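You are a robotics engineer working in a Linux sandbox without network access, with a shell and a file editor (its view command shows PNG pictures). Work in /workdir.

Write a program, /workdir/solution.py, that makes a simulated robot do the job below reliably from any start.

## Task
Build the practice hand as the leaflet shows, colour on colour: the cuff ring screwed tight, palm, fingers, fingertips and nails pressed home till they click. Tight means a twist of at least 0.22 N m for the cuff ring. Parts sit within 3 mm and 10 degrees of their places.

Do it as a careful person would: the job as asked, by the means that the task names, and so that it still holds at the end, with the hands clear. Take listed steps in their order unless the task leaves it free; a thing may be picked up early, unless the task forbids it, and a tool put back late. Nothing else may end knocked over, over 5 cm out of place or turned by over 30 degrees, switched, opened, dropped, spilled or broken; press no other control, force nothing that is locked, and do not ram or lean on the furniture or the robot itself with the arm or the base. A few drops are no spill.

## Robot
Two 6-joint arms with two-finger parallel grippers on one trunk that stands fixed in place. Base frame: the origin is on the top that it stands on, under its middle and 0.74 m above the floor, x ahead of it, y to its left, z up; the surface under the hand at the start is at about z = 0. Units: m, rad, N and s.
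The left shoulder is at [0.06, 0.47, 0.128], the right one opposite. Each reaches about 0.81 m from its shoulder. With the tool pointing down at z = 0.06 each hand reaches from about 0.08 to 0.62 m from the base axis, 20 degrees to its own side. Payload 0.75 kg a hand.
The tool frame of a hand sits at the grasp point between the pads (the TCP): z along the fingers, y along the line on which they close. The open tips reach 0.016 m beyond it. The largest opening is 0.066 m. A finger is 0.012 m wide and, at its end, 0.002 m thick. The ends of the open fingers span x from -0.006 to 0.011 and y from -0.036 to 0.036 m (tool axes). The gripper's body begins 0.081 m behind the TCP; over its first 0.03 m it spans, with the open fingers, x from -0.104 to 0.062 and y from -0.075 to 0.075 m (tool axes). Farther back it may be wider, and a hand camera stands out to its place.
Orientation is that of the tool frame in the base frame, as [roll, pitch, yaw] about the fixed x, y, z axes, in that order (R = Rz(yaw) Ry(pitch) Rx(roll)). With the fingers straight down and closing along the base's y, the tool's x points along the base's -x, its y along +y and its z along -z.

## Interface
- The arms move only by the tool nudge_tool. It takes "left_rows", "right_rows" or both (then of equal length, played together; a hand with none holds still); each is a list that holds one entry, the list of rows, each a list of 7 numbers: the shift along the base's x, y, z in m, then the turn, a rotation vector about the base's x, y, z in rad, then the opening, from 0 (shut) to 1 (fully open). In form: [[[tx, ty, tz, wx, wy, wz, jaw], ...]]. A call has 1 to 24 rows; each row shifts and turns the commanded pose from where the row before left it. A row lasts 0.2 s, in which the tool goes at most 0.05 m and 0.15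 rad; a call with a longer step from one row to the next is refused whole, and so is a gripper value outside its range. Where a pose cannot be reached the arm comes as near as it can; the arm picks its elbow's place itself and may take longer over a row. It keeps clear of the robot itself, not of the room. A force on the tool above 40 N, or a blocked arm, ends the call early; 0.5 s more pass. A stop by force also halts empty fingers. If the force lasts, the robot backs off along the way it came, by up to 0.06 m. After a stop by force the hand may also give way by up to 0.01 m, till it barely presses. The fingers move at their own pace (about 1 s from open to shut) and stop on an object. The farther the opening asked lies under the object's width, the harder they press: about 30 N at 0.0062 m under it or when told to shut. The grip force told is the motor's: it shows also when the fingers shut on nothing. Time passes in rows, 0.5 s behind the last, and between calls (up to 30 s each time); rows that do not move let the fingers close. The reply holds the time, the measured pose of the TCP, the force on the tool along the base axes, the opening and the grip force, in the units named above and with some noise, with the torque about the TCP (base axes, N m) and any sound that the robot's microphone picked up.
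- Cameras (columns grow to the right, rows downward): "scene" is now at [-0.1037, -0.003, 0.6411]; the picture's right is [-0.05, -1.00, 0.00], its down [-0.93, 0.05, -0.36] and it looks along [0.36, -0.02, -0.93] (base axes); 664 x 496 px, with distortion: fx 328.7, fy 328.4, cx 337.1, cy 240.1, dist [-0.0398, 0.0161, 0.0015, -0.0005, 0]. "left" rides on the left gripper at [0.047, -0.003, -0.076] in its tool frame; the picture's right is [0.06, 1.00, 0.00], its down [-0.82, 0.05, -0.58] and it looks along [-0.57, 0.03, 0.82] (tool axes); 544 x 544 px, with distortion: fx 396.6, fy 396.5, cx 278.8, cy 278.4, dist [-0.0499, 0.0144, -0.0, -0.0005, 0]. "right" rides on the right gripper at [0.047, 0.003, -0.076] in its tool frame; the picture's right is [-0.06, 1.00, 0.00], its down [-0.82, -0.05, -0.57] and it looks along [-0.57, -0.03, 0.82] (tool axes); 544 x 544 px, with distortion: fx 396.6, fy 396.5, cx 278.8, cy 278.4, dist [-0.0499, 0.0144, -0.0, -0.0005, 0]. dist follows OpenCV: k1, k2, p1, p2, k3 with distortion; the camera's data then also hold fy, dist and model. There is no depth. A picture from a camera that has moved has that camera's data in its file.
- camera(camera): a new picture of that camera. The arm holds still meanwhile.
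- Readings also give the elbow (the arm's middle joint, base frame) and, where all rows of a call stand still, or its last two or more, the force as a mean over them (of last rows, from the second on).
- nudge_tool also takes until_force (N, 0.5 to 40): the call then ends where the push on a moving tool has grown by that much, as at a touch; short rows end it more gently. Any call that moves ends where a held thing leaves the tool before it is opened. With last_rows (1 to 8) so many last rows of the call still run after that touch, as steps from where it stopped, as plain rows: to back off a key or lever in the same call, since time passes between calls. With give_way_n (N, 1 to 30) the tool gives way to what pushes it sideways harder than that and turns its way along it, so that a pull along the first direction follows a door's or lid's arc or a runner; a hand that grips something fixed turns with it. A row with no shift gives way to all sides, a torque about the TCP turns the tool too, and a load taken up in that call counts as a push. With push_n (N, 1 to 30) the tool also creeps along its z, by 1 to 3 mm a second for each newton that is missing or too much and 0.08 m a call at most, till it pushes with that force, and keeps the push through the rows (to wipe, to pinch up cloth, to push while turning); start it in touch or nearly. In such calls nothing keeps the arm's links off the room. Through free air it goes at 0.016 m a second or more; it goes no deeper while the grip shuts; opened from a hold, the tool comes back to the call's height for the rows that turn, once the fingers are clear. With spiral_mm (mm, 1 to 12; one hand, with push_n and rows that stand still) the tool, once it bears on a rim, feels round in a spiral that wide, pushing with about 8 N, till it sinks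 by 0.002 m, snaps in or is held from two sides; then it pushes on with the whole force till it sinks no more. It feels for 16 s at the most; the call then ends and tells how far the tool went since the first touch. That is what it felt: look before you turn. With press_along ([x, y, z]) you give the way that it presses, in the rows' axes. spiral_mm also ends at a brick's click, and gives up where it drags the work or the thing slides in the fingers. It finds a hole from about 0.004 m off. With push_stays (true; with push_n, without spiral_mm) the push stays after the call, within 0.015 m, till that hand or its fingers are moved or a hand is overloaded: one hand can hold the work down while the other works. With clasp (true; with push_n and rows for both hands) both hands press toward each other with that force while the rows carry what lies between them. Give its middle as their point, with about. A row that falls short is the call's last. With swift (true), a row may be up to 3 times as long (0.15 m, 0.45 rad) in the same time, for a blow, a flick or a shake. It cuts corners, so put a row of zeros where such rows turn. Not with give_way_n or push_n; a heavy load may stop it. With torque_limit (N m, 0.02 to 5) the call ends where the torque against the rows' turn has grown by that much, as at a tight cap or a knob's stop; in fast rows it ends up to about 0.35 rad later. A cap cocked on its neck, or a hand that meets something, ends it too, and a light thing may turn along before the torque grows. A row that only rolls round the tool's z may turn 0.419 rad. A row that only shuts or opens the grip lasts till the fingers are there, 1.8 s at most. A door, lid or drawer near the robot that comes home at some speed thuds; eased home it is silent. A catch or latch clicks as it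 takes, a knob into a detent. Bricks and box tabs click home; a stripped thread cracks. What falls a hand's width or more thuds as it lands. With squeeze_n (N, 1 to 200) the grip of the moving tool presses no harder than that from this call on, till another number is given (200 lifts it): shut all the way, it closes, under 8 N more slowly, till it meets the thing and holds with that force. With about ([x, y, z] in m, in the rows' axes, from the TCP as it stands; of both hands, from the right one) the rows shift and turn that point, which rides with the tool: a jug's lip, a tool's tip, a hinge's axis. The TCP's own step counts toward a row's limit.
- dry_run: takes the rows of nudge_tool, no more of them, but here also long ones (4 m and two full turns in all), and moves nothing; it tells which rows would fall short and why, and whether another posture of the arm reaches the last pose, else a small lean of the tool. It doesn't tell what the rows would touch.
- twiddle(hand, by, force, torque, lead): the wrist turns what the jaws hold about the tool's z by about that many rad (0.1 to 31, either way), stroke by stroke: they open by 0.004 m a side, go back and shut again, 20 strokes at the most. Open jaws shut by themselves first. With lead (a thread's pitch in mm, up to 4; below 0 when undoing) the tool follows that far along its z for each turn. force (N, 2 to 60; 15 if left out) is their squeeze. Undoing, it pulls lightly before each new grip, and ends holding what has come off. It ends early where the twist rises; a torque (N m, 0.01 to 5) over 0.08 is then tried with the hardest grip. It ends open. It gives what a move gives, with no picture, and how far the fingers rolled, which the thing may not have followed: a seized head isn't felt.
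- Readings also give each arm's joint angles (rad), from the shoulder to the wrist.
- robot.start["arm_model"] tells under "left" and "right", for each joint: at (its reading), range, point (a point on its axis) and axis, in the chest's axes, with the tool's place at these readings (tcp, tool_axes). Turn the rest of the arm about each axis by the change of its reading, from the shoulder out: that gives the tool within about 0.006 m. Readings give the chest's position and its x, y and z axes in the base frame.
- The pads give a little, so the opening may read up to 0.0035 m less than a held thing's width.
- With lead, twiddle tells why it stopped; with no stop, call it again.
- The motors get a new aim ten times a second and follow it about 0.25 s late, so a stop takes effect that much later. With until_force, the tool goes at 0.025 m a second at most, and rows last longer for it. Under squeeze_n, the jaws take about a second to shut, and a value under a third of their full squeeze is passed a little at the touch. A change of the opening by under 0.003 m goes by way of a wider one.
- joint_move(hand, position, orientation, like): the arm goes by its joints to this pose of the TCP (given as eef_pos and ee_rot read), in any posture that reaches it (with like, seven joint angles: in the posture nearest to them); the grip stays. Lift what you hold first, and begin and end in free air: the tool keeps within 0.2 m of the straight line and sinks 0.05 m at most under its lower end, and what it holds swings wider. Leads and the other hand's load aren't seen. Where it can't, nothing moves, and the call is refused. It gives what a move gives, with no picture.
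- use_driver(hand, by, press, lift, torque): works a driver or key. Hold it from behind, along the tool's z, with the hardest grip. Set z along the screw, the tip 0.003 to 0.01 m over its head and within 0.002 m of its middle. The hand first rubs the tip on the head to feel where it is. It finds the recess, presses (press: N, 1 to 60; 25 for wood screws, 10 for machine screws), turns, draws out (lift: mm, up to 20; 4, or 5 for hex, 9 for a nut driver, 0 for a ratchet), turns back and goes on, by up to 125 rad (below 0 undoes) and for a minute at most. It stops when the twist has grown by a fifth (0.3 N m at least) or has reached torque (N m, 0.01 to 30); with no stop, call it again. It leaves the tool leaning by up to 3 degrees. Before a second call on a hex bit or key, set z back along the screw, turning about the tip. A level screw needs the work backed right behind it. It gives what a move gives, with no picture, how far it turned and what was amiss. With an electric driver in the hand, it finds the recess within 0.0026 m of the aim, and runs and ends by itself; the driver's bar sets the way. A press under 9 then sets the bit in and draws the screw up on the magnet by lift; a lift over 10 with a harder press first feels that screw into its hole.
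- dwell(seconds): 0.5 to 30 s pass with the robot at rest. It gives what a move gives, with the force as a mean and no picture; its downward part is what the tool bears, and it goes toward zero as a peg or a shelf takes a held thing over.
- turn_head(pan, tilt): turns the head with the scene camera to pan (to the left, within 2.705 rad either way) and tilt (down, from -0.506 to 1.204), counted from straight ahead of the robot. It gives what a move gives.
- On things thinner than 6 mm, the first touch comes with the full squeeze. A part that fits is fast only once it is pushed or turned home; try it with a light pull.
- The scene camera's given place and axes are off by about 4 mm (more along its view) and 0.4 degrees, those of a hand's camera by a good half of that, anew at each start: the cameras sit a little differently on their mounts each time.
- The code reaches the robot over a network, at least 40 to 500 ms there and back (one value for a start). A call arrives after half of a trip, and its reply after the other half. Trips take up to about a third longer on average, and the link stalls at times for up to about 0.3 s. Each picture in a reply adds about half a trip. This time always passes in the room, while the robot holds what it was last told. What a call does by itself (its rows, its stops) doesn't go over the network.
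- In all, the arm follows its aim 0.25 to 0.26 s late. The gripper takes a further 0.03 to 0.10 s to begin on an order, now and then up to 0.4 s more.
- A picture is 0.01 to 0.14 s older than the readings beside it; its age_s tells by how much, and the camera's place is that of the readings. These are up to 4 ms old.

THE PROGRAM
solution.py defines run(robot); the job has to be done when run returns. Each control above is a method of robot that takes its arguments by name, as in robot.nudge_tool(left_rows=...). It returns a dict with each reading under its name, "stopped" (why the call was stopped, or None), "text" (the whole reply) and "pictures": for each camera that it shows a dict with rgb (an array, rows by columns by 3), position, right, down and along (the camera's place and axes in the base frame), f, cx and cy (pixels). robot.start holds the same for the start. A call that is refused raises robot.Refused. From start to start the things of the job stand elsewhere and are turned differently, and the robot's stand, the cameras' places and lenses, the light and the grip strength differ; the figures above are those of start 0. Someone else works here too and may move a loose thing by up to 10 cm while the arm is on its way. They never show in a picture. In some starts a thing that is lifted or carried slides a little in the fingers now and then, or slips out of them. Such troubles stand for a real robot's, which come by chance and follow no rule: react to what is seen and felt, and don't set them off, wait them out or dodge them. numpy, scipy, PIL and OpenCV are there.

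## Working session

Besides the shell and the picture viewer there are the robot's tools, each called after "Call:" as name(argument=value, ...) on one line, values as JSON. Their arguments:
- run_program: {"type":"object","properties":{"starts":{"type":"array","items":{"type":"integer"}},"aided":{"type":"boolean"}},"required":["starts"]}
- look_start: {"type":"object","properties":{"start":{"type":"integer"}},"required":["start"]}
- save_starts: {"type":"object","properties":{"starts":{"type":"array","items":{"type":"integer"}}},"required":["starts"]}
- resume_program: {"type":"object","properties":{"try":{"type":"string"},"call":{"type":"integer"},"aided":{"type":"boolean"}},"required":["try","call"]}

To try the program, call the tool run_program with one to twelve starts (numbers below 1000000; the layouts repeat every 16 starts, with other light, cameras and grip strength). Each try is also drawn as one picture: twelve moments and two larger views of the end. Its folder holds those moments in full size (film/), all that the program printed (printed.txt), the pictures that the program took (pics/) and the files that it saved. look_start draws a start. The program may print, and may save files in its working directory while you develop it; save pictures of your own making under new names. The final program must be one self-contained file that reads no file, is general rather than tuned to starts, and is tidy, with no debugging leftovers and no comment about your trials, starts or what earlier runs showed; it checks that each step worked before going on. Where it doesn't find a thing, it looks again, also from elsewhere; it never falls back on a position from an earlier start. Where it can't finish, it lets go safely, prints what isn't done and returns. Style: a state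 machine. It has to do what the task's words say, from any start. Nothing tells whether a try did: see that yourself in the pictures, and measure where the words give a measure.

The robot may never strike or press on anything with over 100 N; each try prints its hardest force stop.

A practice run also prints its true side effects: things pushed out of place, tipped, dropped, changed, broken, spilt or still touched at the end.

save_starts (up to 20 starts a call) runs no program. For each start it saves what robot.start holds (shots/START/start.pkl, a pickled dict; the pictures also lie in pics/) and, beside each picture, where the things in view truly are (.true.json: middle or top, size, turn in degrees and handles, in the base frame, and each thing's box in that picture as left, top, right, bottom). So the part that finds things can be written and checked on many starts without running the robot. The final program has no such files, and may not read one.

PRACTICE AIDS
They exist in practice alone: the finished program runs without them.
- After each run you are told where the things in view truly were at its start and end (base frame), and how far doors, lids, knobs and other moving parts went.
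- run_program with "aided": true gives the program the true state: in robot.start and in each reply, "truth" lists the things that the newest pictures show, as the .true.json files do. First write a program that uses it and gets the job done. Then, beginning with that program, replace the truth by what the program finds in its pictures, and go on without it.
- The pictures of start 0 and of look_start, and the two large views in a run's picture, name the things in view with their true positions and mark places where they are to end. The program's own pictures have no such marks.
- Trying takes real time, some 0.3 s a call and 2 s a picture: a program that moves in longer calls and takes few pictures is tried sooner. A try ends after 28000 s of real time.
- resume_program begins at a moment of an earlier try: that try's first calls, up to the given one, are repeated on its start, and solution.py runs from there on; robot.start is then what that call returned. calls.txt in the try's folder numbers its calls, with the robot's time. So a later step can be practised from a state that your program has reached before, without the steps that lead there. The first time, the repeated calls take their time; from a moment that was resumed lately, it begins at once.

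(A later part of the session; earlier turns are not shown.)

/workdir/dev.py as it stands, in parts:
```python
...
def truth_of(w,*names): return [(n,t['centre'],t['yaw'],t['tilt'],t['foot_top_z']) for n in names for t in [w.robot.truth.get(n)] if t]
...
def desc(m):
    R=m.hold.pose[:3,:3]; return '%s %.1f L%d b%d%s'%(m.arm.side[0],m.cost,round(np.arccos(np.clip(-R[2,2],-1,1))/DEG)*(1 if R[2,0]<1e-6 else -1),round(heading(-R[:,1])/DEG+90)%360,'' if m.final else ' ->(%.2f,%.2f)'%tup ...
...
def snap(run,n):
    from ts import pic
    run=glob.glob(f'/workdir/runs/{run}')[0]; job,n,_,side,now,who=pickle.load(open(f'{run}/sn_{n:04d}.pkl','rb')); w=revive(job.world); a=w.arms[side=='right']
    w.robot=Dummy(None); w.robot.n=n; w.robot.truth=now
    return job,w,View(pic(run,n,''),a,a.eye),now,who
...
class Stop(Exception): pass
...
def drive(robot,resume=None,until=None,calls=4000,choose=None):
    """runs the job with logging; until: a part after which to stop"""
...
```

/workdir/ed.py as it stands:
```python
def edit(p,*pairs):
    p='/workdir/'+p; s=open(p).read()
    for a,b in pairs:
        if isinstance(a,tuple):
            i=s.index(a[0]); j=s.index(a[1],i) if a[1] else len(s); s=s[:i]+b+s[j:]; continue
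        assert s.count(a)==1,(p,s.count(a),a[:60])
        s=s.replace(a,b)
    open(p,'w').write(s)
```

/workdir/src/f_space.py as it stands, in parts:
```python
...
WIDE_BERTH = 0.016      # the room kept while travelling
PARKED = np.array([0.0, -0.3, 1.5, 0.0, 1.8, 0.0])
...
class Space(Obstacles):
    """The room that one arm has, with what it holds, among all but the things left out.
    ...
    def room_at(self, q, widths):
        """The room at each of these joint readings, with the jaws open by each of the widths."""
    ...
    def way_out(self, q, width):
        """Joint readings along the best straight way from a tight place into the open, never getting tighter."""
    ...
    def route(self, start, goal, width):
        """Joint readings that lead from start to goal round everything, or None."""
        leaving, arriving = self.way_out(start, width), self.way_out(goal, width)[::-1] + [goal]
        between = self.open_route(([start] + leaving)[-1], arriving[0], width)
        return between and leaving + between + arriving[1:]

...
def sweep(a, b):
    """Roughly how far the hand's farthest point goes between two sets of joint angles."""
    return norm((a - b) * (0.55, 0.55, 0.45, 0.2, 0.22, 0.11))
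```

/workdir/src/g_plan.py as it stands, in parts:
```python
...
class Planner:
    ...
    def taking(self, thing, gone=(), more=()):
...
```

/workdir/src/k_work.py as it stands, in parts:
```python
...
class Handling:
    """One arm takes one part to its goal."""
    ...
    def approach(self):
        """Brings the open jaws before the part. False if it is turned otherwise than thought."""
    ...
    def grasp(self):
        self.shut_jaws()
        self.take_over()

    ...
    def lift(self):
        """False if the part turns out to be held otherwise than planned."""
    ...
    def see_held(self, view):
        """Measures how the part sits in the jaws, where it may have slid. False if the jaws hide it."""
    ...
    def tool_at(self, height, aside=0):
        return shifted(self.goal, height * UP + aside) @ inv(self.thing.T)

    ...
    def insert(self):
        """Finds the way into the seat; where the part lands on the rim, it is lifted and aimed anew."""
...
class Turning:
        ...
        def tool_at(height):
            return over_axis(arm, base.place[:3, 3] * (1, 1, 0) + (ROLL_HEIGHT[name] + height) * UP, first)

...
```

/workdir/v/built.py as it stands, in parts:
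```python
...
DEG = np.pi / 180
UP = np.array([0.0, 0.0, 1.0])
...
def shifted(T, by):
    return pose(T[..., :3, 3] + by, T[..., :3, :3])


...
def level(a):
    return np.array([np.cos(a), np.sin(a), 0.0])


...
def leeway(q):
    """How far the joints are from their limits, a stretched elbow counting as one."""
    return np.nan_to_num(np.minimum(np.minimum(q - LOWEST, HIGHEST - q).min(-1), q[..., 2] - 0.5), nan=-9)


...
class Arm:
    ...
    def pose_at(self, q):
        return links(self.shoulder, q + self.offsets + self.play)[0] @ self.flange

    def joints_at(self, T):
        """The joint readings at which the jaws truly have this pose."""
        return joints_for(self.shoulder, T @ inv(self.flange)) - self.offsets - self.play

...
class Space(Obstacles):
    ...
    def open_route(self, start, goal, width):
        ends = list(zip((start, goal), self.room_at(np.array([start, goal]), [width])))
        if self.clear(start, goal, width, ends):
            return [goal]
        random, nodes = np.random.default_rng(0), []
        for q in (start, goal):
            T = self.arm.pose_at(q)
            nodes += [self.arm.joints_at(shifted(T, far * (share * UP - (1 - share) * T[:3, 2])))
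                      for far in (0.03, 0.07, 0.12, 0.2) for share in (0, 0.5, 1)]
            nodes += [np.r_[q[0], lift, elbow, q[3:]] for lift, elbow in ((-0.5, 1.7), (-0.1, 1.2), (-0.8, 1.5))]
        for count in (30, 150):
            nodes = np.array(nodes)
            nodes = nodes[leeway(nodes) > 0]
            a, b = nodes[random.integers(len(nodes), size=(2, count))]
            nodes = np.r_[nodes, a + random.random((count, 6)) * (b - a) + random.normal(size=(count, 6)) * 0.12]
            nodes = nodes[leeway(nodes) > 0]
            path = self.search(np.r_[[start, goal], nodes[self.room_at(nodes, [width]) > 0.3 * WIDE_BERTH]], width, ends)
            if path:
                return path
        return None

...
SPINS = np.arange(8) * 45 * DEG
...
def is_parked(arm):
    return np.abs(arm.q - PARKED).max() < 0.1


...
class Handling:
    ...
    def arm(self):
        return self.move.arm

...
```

```bash
cd /workdir; cat > ex_board.py <<'E'
import dev
from dev import *
def choose(job):
    w=job.world; job.handling=None
    print('truth',truth_of(w,'yellow nail','blue nail','nail board'))
    if job.board_tries: return State.SHIFT_BOARD
    t=w['yellow nail']; c=job.planner.taking(t); a,k=np.unravel_index(c.argmin(),c.shape)
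    h=job.handling=Handling(w,t,Move(c.min(),w.arms[a],holds_of(t.name)[k],None,t.place,False)); print(desc(h.move))
    h.approach(); h.grasp(); h.lift(); raise Stop()
def go(robot): dev.drive(robot,calls=200,choose=choose)
E
cat > solution.py <<'E'
import sys; sys.path.insert(0,'/workdir')
import ex_board
def run(robot): ex_board.go(robot)
E
cat > /tmp/t12.py <<'E'
import sys; sys.path.insert(0,'/workdir')
from dev import *
job,w,view,now,who=snap('043_start26',475); h=job.handling; arm=h.arm; h.see_held(view)
print([is_parked(a) for a in w.arms])
w.arms[1].q=PARKED.copy(); w.arms[1].T=w.arms[1].pose_at(PARKED)
heights = h.entry + HOVER + np.arange(0.01, 0.07, 0.01)
q = arm.joints_at(np.array([h.tool_at(height) for height in heights]))
room = Space(w, arm, load=h.thing).room_at(np.nan_to_num(q), [arm.width]); print(room*1e3,leeway(q),q/DEG,arm.q/DEG)
sp=Space(w, arm, load=h.thing,at_once=True); print(sp.room_at(q,[arm.width])*1e3, sp.room_at(arm.q[None],[arm.width])*1e3)
for g in q: t0=time.time(); p=sp.route(arm.q,g,arm.width); print(p and len(p),len(sp.way_out(g,arm.width)),len(sp.way_out(arm.q,arm.width)),time.time()-t0)
E
python3 /tmp/t12.py;  sed -n '/    def clear/,/    def route/p' src/f_space.py
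```

```text
[np.False_, np.True_]
[9.46 9.66 8.25 6.28 6.23 6.47] [ 0.24  0.19  0.13  0.06 -0.04 -0.21] [[-73.29  39.23  42.65  11.06 102.38 -98.99]
 [-73.29  39.84  39.63  11.16 104.74 -98.47]
 [-73.29  40.69  36.13  11.29 107.33 -97.88]
 [-73.29  41.9   31.93  11.48 110.24 -97.21]
 [-73.29  43.76  26.45  11.76 113.77 -96.36]
 [-73.29  47.7   16.8   12.34 119.33 -94.93]] [ -17.75   -1.93  128.41   13.71   57.87 -103.09]
[9.46 9.66 8.25 6.28 6.23 6.47] [26.89]
None 1 0 2.4837217330932617
3 1 0 0.47869086265563965
3 1 0 0.33478856086730957
4 2 0 0.25289368629455566
2 0 0 0.3451416492462158
2 0 0 0.32827162742614746
    def clear(self, a, b, width, ends=()):
        """Whether the way from a to b keeps a wide berth, or a narrower one near the tight ends."""
        q = np.linspace(a, b, int(sweep(a, b) / 0.014) + 2)
        needed = np.full(len(q), WIDE_BERTH)
        for end, room in ends:
            needed = np.minimum(needed, room - 0.002 + 0.08 * sweep(q, end))
        return (self.room_at(q, [width]) >= needed).all()

    def way_out(self, q, width):
        """Joint readings along the best straight way from a tight place into the open, never getting tighter."""
        T, far = self.arm.pose_at(q), np.arange(0, 0.1, 0.005)
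        ways = np.array([UP, UP - T[:3, 2], -T[:3, 2]] + [UP + 0.4 * level(a) for a in np.arange(6) * 60 * DEG])
        paths = self.arm.joints_at(shifted(T, far[:, None] * (ways / norm(ways)[:, None])[:, None]))
        room = self.room_at(np.nan_to_num(paths).reshape(-1, 6), [width]).reshape(len(ways), -1)
        room = np.minimum(room, 0.75 * WIDE_BERTH)
        fine = (room > room[:, :1] - 0.001) & (leeway(paths) > -0.05) & (np.abs(paths - q).max(-1) < 0.8)
        merit = np.where(np.cumprod(fine, 1), room - 0.03 * far, -1)
        way, end = np.unravel_index(merit.argmax(), merit.shape)
        return list(paths[way, end:0:-5][::-1])

    def route(self, start, goal, width):
```

Call:
run_program(starts=[46,33], aided=true)

```text
start 46: the program ran to its end; ended at 232 s after 98 calls; force stops 0; side effects: hand index nail is still touched; picture: runs/044_start46/film.png
truly, at the start (base frame, m): practice hand base middle [0.229, -0.015, 0.019], turned -87.0 degrees; wrist piece middle [0.017, 0.242, 0.025], turned 124.0 degrees; cuff ring middle [0.063, -0.283, 0.008], turned -13.0 degrees; palm piece middle [0.289, -0.287, 0.055], turned 49.0 degrees; red-banded finger middle [0.121, 0.047, 0.019], turned 84.0 degrees; red-banded fingertip middle [0.286, 0.156, 0.028], turned -65.0 degrees; red nail tip middle [0.156, -0.28, 0.03], turned -94.0 degrees; yellow-banded finger middle [0.179, 0.108, 0.025], turned 150.0 degrees; yellow-banded fingertip middle [0.165, 0.212, 0.008], turned 90.0 degrees; yellow nail tip middle [0.15, -0.375, 0.03], turned -94.0 degrees; green-banded finger middle [0.344, 0.092, 0.027], turned 177.0 degrees; green-banded fingertip middle [0.336, 0.432, 0.022], turned -109.0 degrees; green nail tip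 middle [0.16, -0.232, 0.03], turned -94.0 degrees; blue-banded finger middle [0.298, 0.078, 0.026], turned -153.0 degrees; blue-banded fingertip middle [0.058, 0.085, 0.021], turned 126.0 degrees; blue nail tip middle [0.164, -0.184, 0.03], turned -94.0 degrees
truly, at the end (base frame, m): practice hand base middle [0.229, -0.015, 0.019], turned -87.0 degrees; wrist piece middle [0.017, 0.242, 0.025], turned 124.0 degrees; cuff ring middle [0.063, -0.283, 0.008], turned -13.0 degrees; palm piece middle [0.291, -0.265, 0.055], turned 53.0 degrees; red-banded finger middle [0.121, 0.047, 0.019], turned 84.0 degrees; red-banded fingertip middle [0.286, 0.156, 0.028], turned -65.0 degrees; red nail tip middle [0.157, -0.257, 0.03], turned -95.0 degrees; yellow-banded finger middle [0.179, 0.108, 0.025], turned 150.0 degrees; yellow-banded fingertip middle [0.165, 0.212, 0.008], turned 90.0 degrees; yellow nail tip middle [0.15, -0.353, 0.059], turned -92.0 degrees; green-banded finger middle [0.344, 0.092, 0.027], turned 177.0 degrees; green-banded fingertip middle [0.336, 0.432, 0.022], turned -109.0 degrees; green nail tip middle [0.162, -0.209, 0.03], turned -95.0 degrees; blue-banded finger middle [0.298, 0.078, 0.026], turned -153.0 degrees; blue-banded fingertip middle [0.058, 0.085, 0.021], turned 126.0 degrees; blue nail tip middle [0.167, -0.162, 0.03], turned -95.0 degrees
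stopped seated 0 owed 0 tight False {} 98 calls 231 s

start 33: the program ran to its end; ended at 304 s after 122 calls; force stops 0; side effects: hand index nail is still touched; picture: runs/044_start33/film.png
truly, at the start (base frame, m): practice hand base middle [0.25, 0.002, 0.019], turned -44.0 degrees; wrist piece middle [0.019, 0.181, 0.025], turned 35.0 degrees; cuff ring middle [0.078, -0.312, 0.008], turned -67.0 degrees; palm piece middle [0.351, -0.262, 0.055], turned -95.0 degrees; red-banded finger middle [0.37, 0.191, 0.019], turned -16.0 degrees; red-banded fingertip middle [0.165, 0.119, 0.018], turned -79.0 degrees; red nail tip middle [0.162, -0.278, 0.03], turned -93.0 degrees; yellow-banded finger middle [0.06, 0.295, 0.025], turned 18.0 degrees; yellow-banded fingertip middle [0.365, -0.074, 0.02], turned 157.0 degrees; yellow nail tip middle [0.157, -0.374, 0.03], turned -93.0 degrees; green-banded finger middle [0.089, 0.23, 0.027], turned 77.0 degrees; green-banded fingertip middle [0.33, 0.389, 0.022], turned 131.0 degrees; green nail tip middle [0.165, -0.23, 0.03], turned -93.0 degrees; blue-banded finger middle [0.362, 0.3, 0.026], turned 88.0 degrees; blue-banded fingertip middle [0.102, 0.03, 0.021], turned 52.0 degrees; blue nail tip middle [0.168, -0.182, 0.03], turned -93.0 degrees
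truly, at the end (base frame, m): practice hand base middle [0.25, 0.002, 0.019], turned -44.0 degrees; wrist piece middle [0.019, 0.181, 0.025], turned 35.0 degrees; cuff ring middle [-0.005, -0.269, 0.008], turned -74.0 degrees; palm piece middle [0.351, -0.262, 0.055], turned -95.0 degrees; red-banded finger middle [0.37, 0.191, 0.019], turned -16.0 degrees; red-banded fingertip middle [0.165, 0.119, 0.018], turned -79.0 degrees; red nail tip middle [0.165, -0.259, 0.03], turned -94.0 degrees; yellow-banded finger middle [0.06, 0.295, 0.025], turned 18.0 degrees; yellow-banded fingertip middle [0.365, -0.074, 0.02], turned 157.0 degrees; yellow nail tip middle [0.158, -0.354, 0.061], turned -95.0 degrees; green-banded finger middle [0.089, 0.23, 0.027], turned 77.0 degrees; green-banded fingertip middle [0.33, 0.389, 0.022], turned 131.0 degrees; green nail tip middle [0.168, -0.211, 0.03], turned -94.0 degrees; blue-banded finger middle [0.362, 0.3, 0.026], turned 88.0 degrees; blue-banded fingertip middle [0.102, 0.03, 0.021], turned 52.0 degrees; blue nail tip middle [0.172, -0.163, 0.03], turned -94.0 degrees
stopped seated 0 owed 0 tight False {} 122 calls 280 s
```

```bash
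cd /workdir; grep -n "WIDE_BERTH" src/*.py | cut -c1-170; sed -n '/^class Space/,/    def room_at/p' src/f_space.py
```

```text
src/f_space.py:4:WIDE_BERTH = 0.016      # the room kept while travelling
src/f_space.py:168:        needed = np.full(len(q), WIDE_BERTH)
src/f_space.py:179:        room = np.minimum(room, 0.75 * WIDE_BERTH)
src/f_space.py:207:            path = self.search(np.r_[[start, goal], nodes[self.room_at(nodes, [width]) > 0.3 * WIDE_BERTH]], width, ends)
class Space(Obstacles):
    """The room that one arm has, with what it holds, among all but the things left out.
    Unless it is to move at once, the other arm will be parked by then."""

    def __init__(self, world, arm, leave_out=(), more=(), load=None, at_once=False):
        self.arm, self.load = arm, None
        blocks = furniture(world) + list(more) + world.strangers + sum(world.ghosts.values(), [])
        for thing in world.things.values():
            if thing not in leave_out and arm not in thing.chain():
                blocks += blocks_of(thing.shape, thing.place)
        for other in world.arms:
            if other is not arm:
                T, joints, _ = links(other.shoulder, other.q + other.offsets if at_once else PARKED)
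                balls = np.r_[np.column_stack(limb_balls(joints)), np.c_[carry(T, GRIPPER[:, :3]), GRIPPER[:, 3]],
                              [np.r_[carry(T, (0, 0, -0.035)), 0.055]]]
                blocks += [post(x, y, r, z - r, z + r) for x, y, z, r in balls]
        super().__init__(blocks)
        if load is not None:
            points = carry(load.T, load.shape.points)
            self.load = points[np.unique(np.round(points / 0.008), axis=0, return_index=True)[1]]

    def room_at(self, q, widths):
```

```bash
cd /workdir; cat >> /tmp/t12.py <<'E'
print('direct',sp.open_route(arm.q,q[0],arm.width) is not None, sp.room_at(np.array(sp.way_out(q[0],arm.width)),[arm.width]), (arm.pose_at(sp.way_out(q[0],arm.width)[0])-arm.pose_at(q[0]))[:3,3])
for g in q[:3]:
  T=arm.pose_at(g)
  for d in ((0,0,0.01),(0.01,0,0),(-0.01,0,0),(0,0.01,0),(0,-0.01,0),(0.02,0,0),(-0.02,0,0),(0.04,0,0),(-0.04,0,0)): print(d,(sp.room_at(arm.joints_at(shifted(T,d))[None],[arm.width])*1e3).round(1),end=' ')
  print()
E
python3 /tmp/t12.py | tail -4
```

```text
direct False [0.01] [-0.    0.    0.01]
(0, 0, 0.01) [9.7] (0.01, 0, 0) [1.] (-0.01, 0, 0) [15.6] (0, 0.01, 0) [2.1] (0, -0.01, 0) [9.3] (0.02, 0, 0) [-5.] (-0.02, 0, 0) [21.] (0.04, 0, 0) [-5.3] (-0.04, 0, 0) [30.] 
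(0, 0, 0.01) [8.2] (0.01, 0, 0) [1.1] (-0.01, 0, 0) [16.5] (0, 0.01, 0) [2.6] (0, -0.01, 0) [10.4] (0.02, 0, 0) [-6.5] (-0.02, 0, 0) [24.5] (0.04, 0, 0) [-5.5] (-0.04, 0, 0) [30.] 
(0, 0, 0.01) [6.3] (0.01, 0, 0) [0.8] (-0.01, 0, 0) [16.7] (0, 0.01, 0) [3.8] (0, -0.01, 0) [11.5] (0.02, 0, 0) [-6.4] (-0.02, 0, 0) [25.6] (0.04, 0, 0) [-6.5] (-0.04, 0, 0) [30.] 
```

```bash
cd /workdir; python3 - <<'E'
from ed import edit
edit('src/f_space.py',
('''[UP + 0.4 * level(a) for a in np.arange(6) * 60 * DEG])''','''[UP + slope * level(a) for slope in (0.4, 2.5) for a in SPINS])'''))
E
grep -n "^SPINS" src/*.py; python3 /tmp/t12.py | sed -n '/^[0-9N]/p' | head -6; python3 build.py; cat head.txt; cat build.py
```

```text
src/h_find.py:115:SPINS = np.arange(8) * 45 * DEG
None 1 0 4.009505748748779
None 1 0 2.6700847148895264
3 1 0 0.5479085445404053
3 1 0 0.40476059913635254
3 1 0 0.4065816402435303
2 0 0 0.3649108409881592
undefined set()
unused {None, 'inspect', 'shift_board', 'recover', '__getitem__', 'finish', 'ready', 'survey', 'turn_base', 'choose'}
set only {'force'}
attrs? set()
3327 lines; long: 6
"""Builds the practice hand: wrist, cuff ring, palm, fingers, fingertips and nails, colour on colour.

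The parts are found by fitting models of their shapes to the pictures. One filter holds their poses
together with the arms' own errors, so every look also calibrates the arm that takes it. The job
itself is the state machine Job at the end of this file.
"""
"""build.py [out]: joins the src pieces into one file"""
import glob,json,sys,ast,builtins,textwrap
def text():
    D=json.load(open('/workdir/dim.json')); lines=[]
    for k,v in D.items():
        s=json.dumps(v).replace('-0.0,','0.0,').replace('[[','[(').replace(']]',')]').replace('], [','),\0(')
        s=s if '(' in s else '('+s[1:-1]+')'
        w=textwrap.wrap(('"%s": %s,'%(k,s)).replace(' ','\1').replace('\0',' '),116,subsequent_indent=' '*(len(k)+5),break_on_hyphens=False)
        lines+=['    '+x.replace('\1',' ') for x in w]
    size=open('/workdir/size_head.txt').read()+'DIM = {\n'+'\n'.join(lines)+'\n}\n'
    P=[open(f).read() for f in sorted(glob.glob('/workdir/src/[a-z]_*.py'))]
    return open('/workdir/head.txt').read()+'\n\n'.join([P[0],size]+P[1:])
if __name__=='__main__':
    s=text(); t=ast.parse(s)
    N=[n for n in ast.walk(t)]
    defined={n.id for n in N if isinstance(n,ast.Name) and not isinstance(n.ctx,ast.Load)}|{n.name for n in N if isinstance(n,(ast.FunctionDef,ast.ClassDef,ast.ExceptHandler))}|{n.arg for n in N if isinstance(n,ast.arg)}|{a.asname or a.name for n in N if isinstance(n,(ast.Import,ast.ImportFrom)) for a in n.names}
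    used={n.id for n in N if isinstance(n,ast.Name) and isinstance(n.ctx,ast.Load)}; attrs={n.attr for n in N if isinstance(n,ast.Attribute) and isinstance(n.ctx,ast.Load)}
    print('undefined',used-defined-set(dir(builtins))); print('unused',defined-used-attrs-{'_'})
    print('set only',{n.attr for n in N if isinstance(n,ast.Attribute) and not isinstance(n.ctx,ast.Load)}-attrs)
    own={n.attr for n in N if isinstance(n,ast.Attribute) and not isinstance(n.ctx,ast.Load)}|defined
    print('attrs?',{n.attr for n in N if isinstance(n,ast.Attribute) and n.attr not in own and isinstance(n.value,ast.Name) and n.value.id in('self','arm','world','thing','handling','planner','holds','space')})
    print(len(s.split('\n')),'lines; long:',sum(len(l)>125 for l in s.split('\n')))
    open(sys.argv[1] if len(sys.argv)>1 else '/workdir/v/built.py','w').write(s)
```

```bash
cd /workdir; python3 - <<'E'
from ed import edit
edit('src/f_space.py',
('''            nodes += [self.arm.joints_at(shifted(T, far * (share * UP - (1 - share) * T[:3, 2])))
                      for far in (0.03, 0.07, 0.12, 0.2) for share in (0, 0.5, 1)]
''','''            ways = -T[:3, 2], (UP - T[:3, 2]) / 2, UP, 0.4 * UP - level(q[0])
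            nodes += [self.arm.joints_at(shifted(T, far * way)) for far in (0.03, 0.07, 0.12, 0.2) for way in ways]
'''))
E
python3 /tmp/t12.py | sed -n '/^[0-9N]/p' | head -6; python3 build.py >/dev/null; awk 'length>125{print NR": "$0}' v/built.py; grep -n "\.force\b" src/*.py | cut -c1-140; sed -n 1,100p v/built.py | head -30; cat size_head.txt
```

```text
None 1 0 4.193678140640259
None 1 0 3.117065668106079
3 1 0 0.5584983825683594
3 1 0 0.511042594909668
3 1 0 0.4663660526275635
2 0 0 0.532623291015625
1166:             thing.shape = shape_of(thing.name, tuple(hidden + ["tab"] * (thing.kind == "nail" and isinstance(thing.on, Thing))))
1383:     blocks = [(pose([0.2, 0, -0.1]), (2, 2, 0.1), 0), (pose([-0.06, 0, 0.25], rot_y(-19 * DEG)), (0.034, 0.034, 0.42), 0.034),
1745:                    key=lambda stroke: np.ptp(stroke[1][:, 5]) + min(leeway(stroke[1].mean(0)), 0.3) - 0.3 * is_parked(stroke[0]))
1818:         track = top + 0.004 * UP + np.linspace(0.012, norm(ways) + 0.015, 30).T[..., None] * (ways / norm(ways)[:, None])[:, None]
1858:         return Move(costs[a, k], world.arms[a], holds_of(board.name)[k], None, shifted(board.place, ways[merit.argmax()]), False)
2474:             if thing.name in PARTS and thing in world.things.values() and (faded or thing in doubted) and not world.is_fast(thing):
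src/d_arm.py:182:        self.force, self.torque = np.array(reply[self.side + "_wrist_force"]), np.array(reply[self.side + "_torque"])
"""Builds the practice hand: wrist, cuff ring, palm, fingers, fingertips and nails, colour on colour.

The parts are found by fitting models of their shapes to the pictures. One filter holds their poses
together with the arms' own errors, so every look also calibrates the arm that takes it. The job
itself is the state machine Job at the end of this file.
"""
import re
from collections import Counter, namedtuple
from enum import Enum
from functools import lru_cache
from itertools import product

import cv2
import numpy as np
from scipy.linalg import block_diag
from scipy.sparse.csgraph import dijkstra
from scipy.spatial import ConvexHull
from scipy.spatial.transform import Rotation

MM = 0.001
DEG = np.pi / 180
UP = np.array([0.0, 0.0, 1.0])


# ---------------------------------------------------------------- geometry

def rot(vector):
    return cv2.Rodrigues(np.asarray(vector, float))[0]


# ---------------------------------------------------------------- sizes of the kit's parts and of the jaws (mm)
```

```bash
cd /workdir; python3 - <<'E'
from ed import edit
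edit('src/f_space.py',
(('    def clear(self, a, b, width, ends=()):','    def way_out'),'''    def roomy(self, q, width, ends):
        """Where these joint readings keep a wide berth, or a narrower one near the tight ends."""
        needed = np.min([room - 0.002 + 0.08 * sweep(q, end) for end, room in ends], 0)
        return self.room_at(q, [width]) >= np.minimum(needed, WIDE_BERTH)

    def clear(self, a, b, width, ends):
        return self.roomy(np.linspace(a, b, int(sweep(a, b) / 0.014) + 2), width, ends).all()

'''),
('nodes[self.room_at(nodes, [width]) > 0.3 * WIDE_BERTH]]','nodes[self.roomy(nodes, width, ends)]]'))
E
grep -n "\.clear(" src/*.py | cut -c1-150; python3 /tmp/t12.py | sed -n '/^[0-9N]/p' | head -6
```

```text
src/f_space.py:193:        if self.clear(start, goal, width, ends):
src/f_space.py:223:                if (a, b) not in checked and not self.clear(nodes[a], nodes[b], width, ends):
3 1 0 2.8056130409240723
None 1 0 2.8421542644500732
3 1 0 0.540816068649292
3 1 0 0.5430464744567871
3 1 0 0.5096960067749023
2 0 0 0.532740592956543
```

```bash
cd /workdir; head -9 /tmp/t12.py > /tmp/t13.py; cat >> /tmp/t13.py <<'E'
sp=Space(w, arm, load=h.thing,at_once=True); width=arm.width
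g=sp.way_out(q[1],width)[-1]; print('out',(arm.pose_at(g)-arm.pose_at(q[1]))[:3,3]*1e3,sp.room_at(g[None],[width])*1e3)
ends=list(zip((arm.q,g),sp.room_at(np.array([arm.q,g]),[width])))
T=arm.pose_at(g)
for way in (-T[:3, 2], (UP - T[:3, 2]) / 2, UP, 0.4 * UP - level(g[0])):
    for far in (0.03,0.07,0.12,0.2):
        n=arm.joints_at(shifted(T,far*way))
        if leeway(n)>0: print(way,far,(sp.room_at(np.linspace(g,n,8),[width])*1e3).round(),sp.clear(g,n,width,ends),sp.clear(arm.q,n,width,ends),(sp.room_at(np.linspace(n,arm.q,14),[width])*1e3).round())
E
python3 /tmp/t13.py | tail -12
```

```text
[9.46 9.66 8.25 6.28 6.23 6.47] [ 0.24  0.19  0.13  0.06 -0.04 -0.21] [[-73.29  39.23  42.65  11.06 102.38 -98.99]
 [-73.29  39.84  39.63  11.16 104.74 -98.47]
 [-73.29  40.69  36.13  11.29 107.33 -97.88]
 [-73.29  41.9   31.93  11.48 110.24 -97.21]
 [-73.29  43.76  26.45  11.76 113.77 -96.36]
 [-73.29  47.7   16.8   12.34 119.33 -94.93]] [ -17.75   -1.93  128.41   13.71   57.87 -103.09]
[9.46 9.66 8.25 6.28 6.23 6.47] [26.89]
out [-4.64  0.    1.86] [13.25]
[-0.28  0.96  0.4 ] 0.03 [13. 12. 10. 10. 10.  9. 10. 11.] False False [11.  3.  3. 17. 30. 30. 30. 30. 30. 30. 30. 30. 30. 27.]
[-0.28  0.96  0.4 ] 0.07 [13. 10. 10. 11. 17. 25. 30. 30.] False True [30. 30. 30. 30. 30. 30. 30. 30. 30. 30. 30. 30. 30. 27.]
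[-0.28  0.96  0.4 ] 0.12 [13. 11. 13. 26. 30. 30. 30. 30.] False True [30. 30. 30. 30. 30. 30. 30. 30. 30. 30. 30. 30. 30. 27.]
[-0.28  0.96  0.4 ] 0.2 [13. 12. 30. 30. 30. 30. 30. 30.] False True [30. 30. 30. 30. 30. 30. 30. 30. 30. 30. 30. 30. 30. 27.]
```

```bash
cd /workdir && ls && wc -l src/*.py && python3 build.py && cat stub.py && cat build.py
```

```text
__pycache__
an.py
ba.pkl
ba2.py
build.py
dev.py
dim.json
dim0.py
e1.py
ed.py
ex_board.py
ex_drop.py
ex_edge.py
ex_foot.py
ex_nail.py
ex_probe.py
ex_rake.py
head.txt
leaflets.pkl
lg.py
lib0.py
lv.py
mont.py
old
ov.py
pics
rec.py
runs
shots
size_head.txt
solution.py
src
st.py
start0
stub.py
t.py
t2.py
t3.sh
ta.py
th.py
tp.py
tpalm.py
ts.py
v
    97 src/a_geo.py
   248 src/b_shape.py
   315 src/c_see.py
   314 src/d_arm.py
   242 src/e_world.py
   239 src/f_space.py
   461 src/g_plan.py
   282 src/h_find.py
    83 src/i_move.py
   256 src/j_survey.py
   476 src/k_work.py
   230 src/l_job.py
  3243 total
undefined set()
unused {None, 'turn_base', 'recover', 'shift_board', 'inspect', 'ready', 'choose', 'finish', 'survey', '__getitem__'}
set only {'force'}
attrs? set()
3327 lines; long: 6
import sys; sys.path.insert(0,'/workdir')
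import dev
def run(robot): dev.drive(robot,calls=1400)
"""build.py [out]: joins the src pieces into one file"""
import glob,json,sys,ast,builtins,textwrap
def text():
    D=json.load(open('/workdir/dim.json')); lines=[]
    for k,v in D.items():
        s=json.dumps(v).replace('-0.0,','0.0,').replace('[[','[(').replace(']]',')]').replace('], [','),\0(')
        s=s if '(' in s else '('+s[1:-1]+')'
        w=textwrap.wrap(('"%s": %s,'%(k,s)).replace(' ','\1').replace('\0',' '),116,subsequent_indent=' '*(len(k)+5),break_on_hyphens=False)
        lines+=['    '+x.replace('\1',' ') for x in w]
    size=open('/workdir/size_head.txt').read()+'DIM = {\n'+'\n'.join(lines)+'\n}\n'
    P=[open(f).read() for f in sorted(glob.glob('/workdir/src/[a-z]_*.py'))]
    return open('/workdir/head.txt').read()+'\n\n'.join([P[0],size]+P[1:])
if __name__=='__main__':
    s=text(); t=ast.parse(s)
    N=[n for n in ast.walk(t)]
    defined={n.id for n in N if isinstance(n,ast.Name) and not isinstance(n.ctx,ast.Load)}|{n.name for n in N if isinstance(n,(ast.FunctionDef,ast.ClassDef,ast.ExceptHandler))}|{n.arg for n in N if isinstance(n,ast.arg)}|{a.asname or a.name for n in N if isinstance(n,(ast.Import,ast.ImportFrom)) for a in n.names}
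    used={n.id for n in N if isinstance(n,ast.Name) and isinstance(n.ctx,ast.Load)}; attrs={n.attr for n in N if isinstance(n,ast.Attribute) and isinstance(n.ctx,ast.Load)}
    print('undefined',used-defined-set(dir(builtins))); print('unused',defined-used-attrs-{'_'})
    print('set only',{n.attr for n in N if isinstance(n,ast.Attribute) and not isinstance(n.ctx,ast.Load)}-attrs)
    own={n.attr for n in N if isinstance(n,ast.Attribute) and not isinstance(n.ctx,ast.Load)}|defined
    print('attrs?',{n.attr for n in N if isinstance(n,ast.Attribute) and n.attr not in own and isinstance(n.value,ast.Name) and n.value.id in('self','arm','world','thing','handling','planner','holds','space')})
    print(len(s.split('\n')),'lines; long:',sum(len(l)>125 for l in s.split('\n')))
    open(sys.argv[1] if len(sys.argv)>1 else '/workdir/v/built.py','w').write(s)
```

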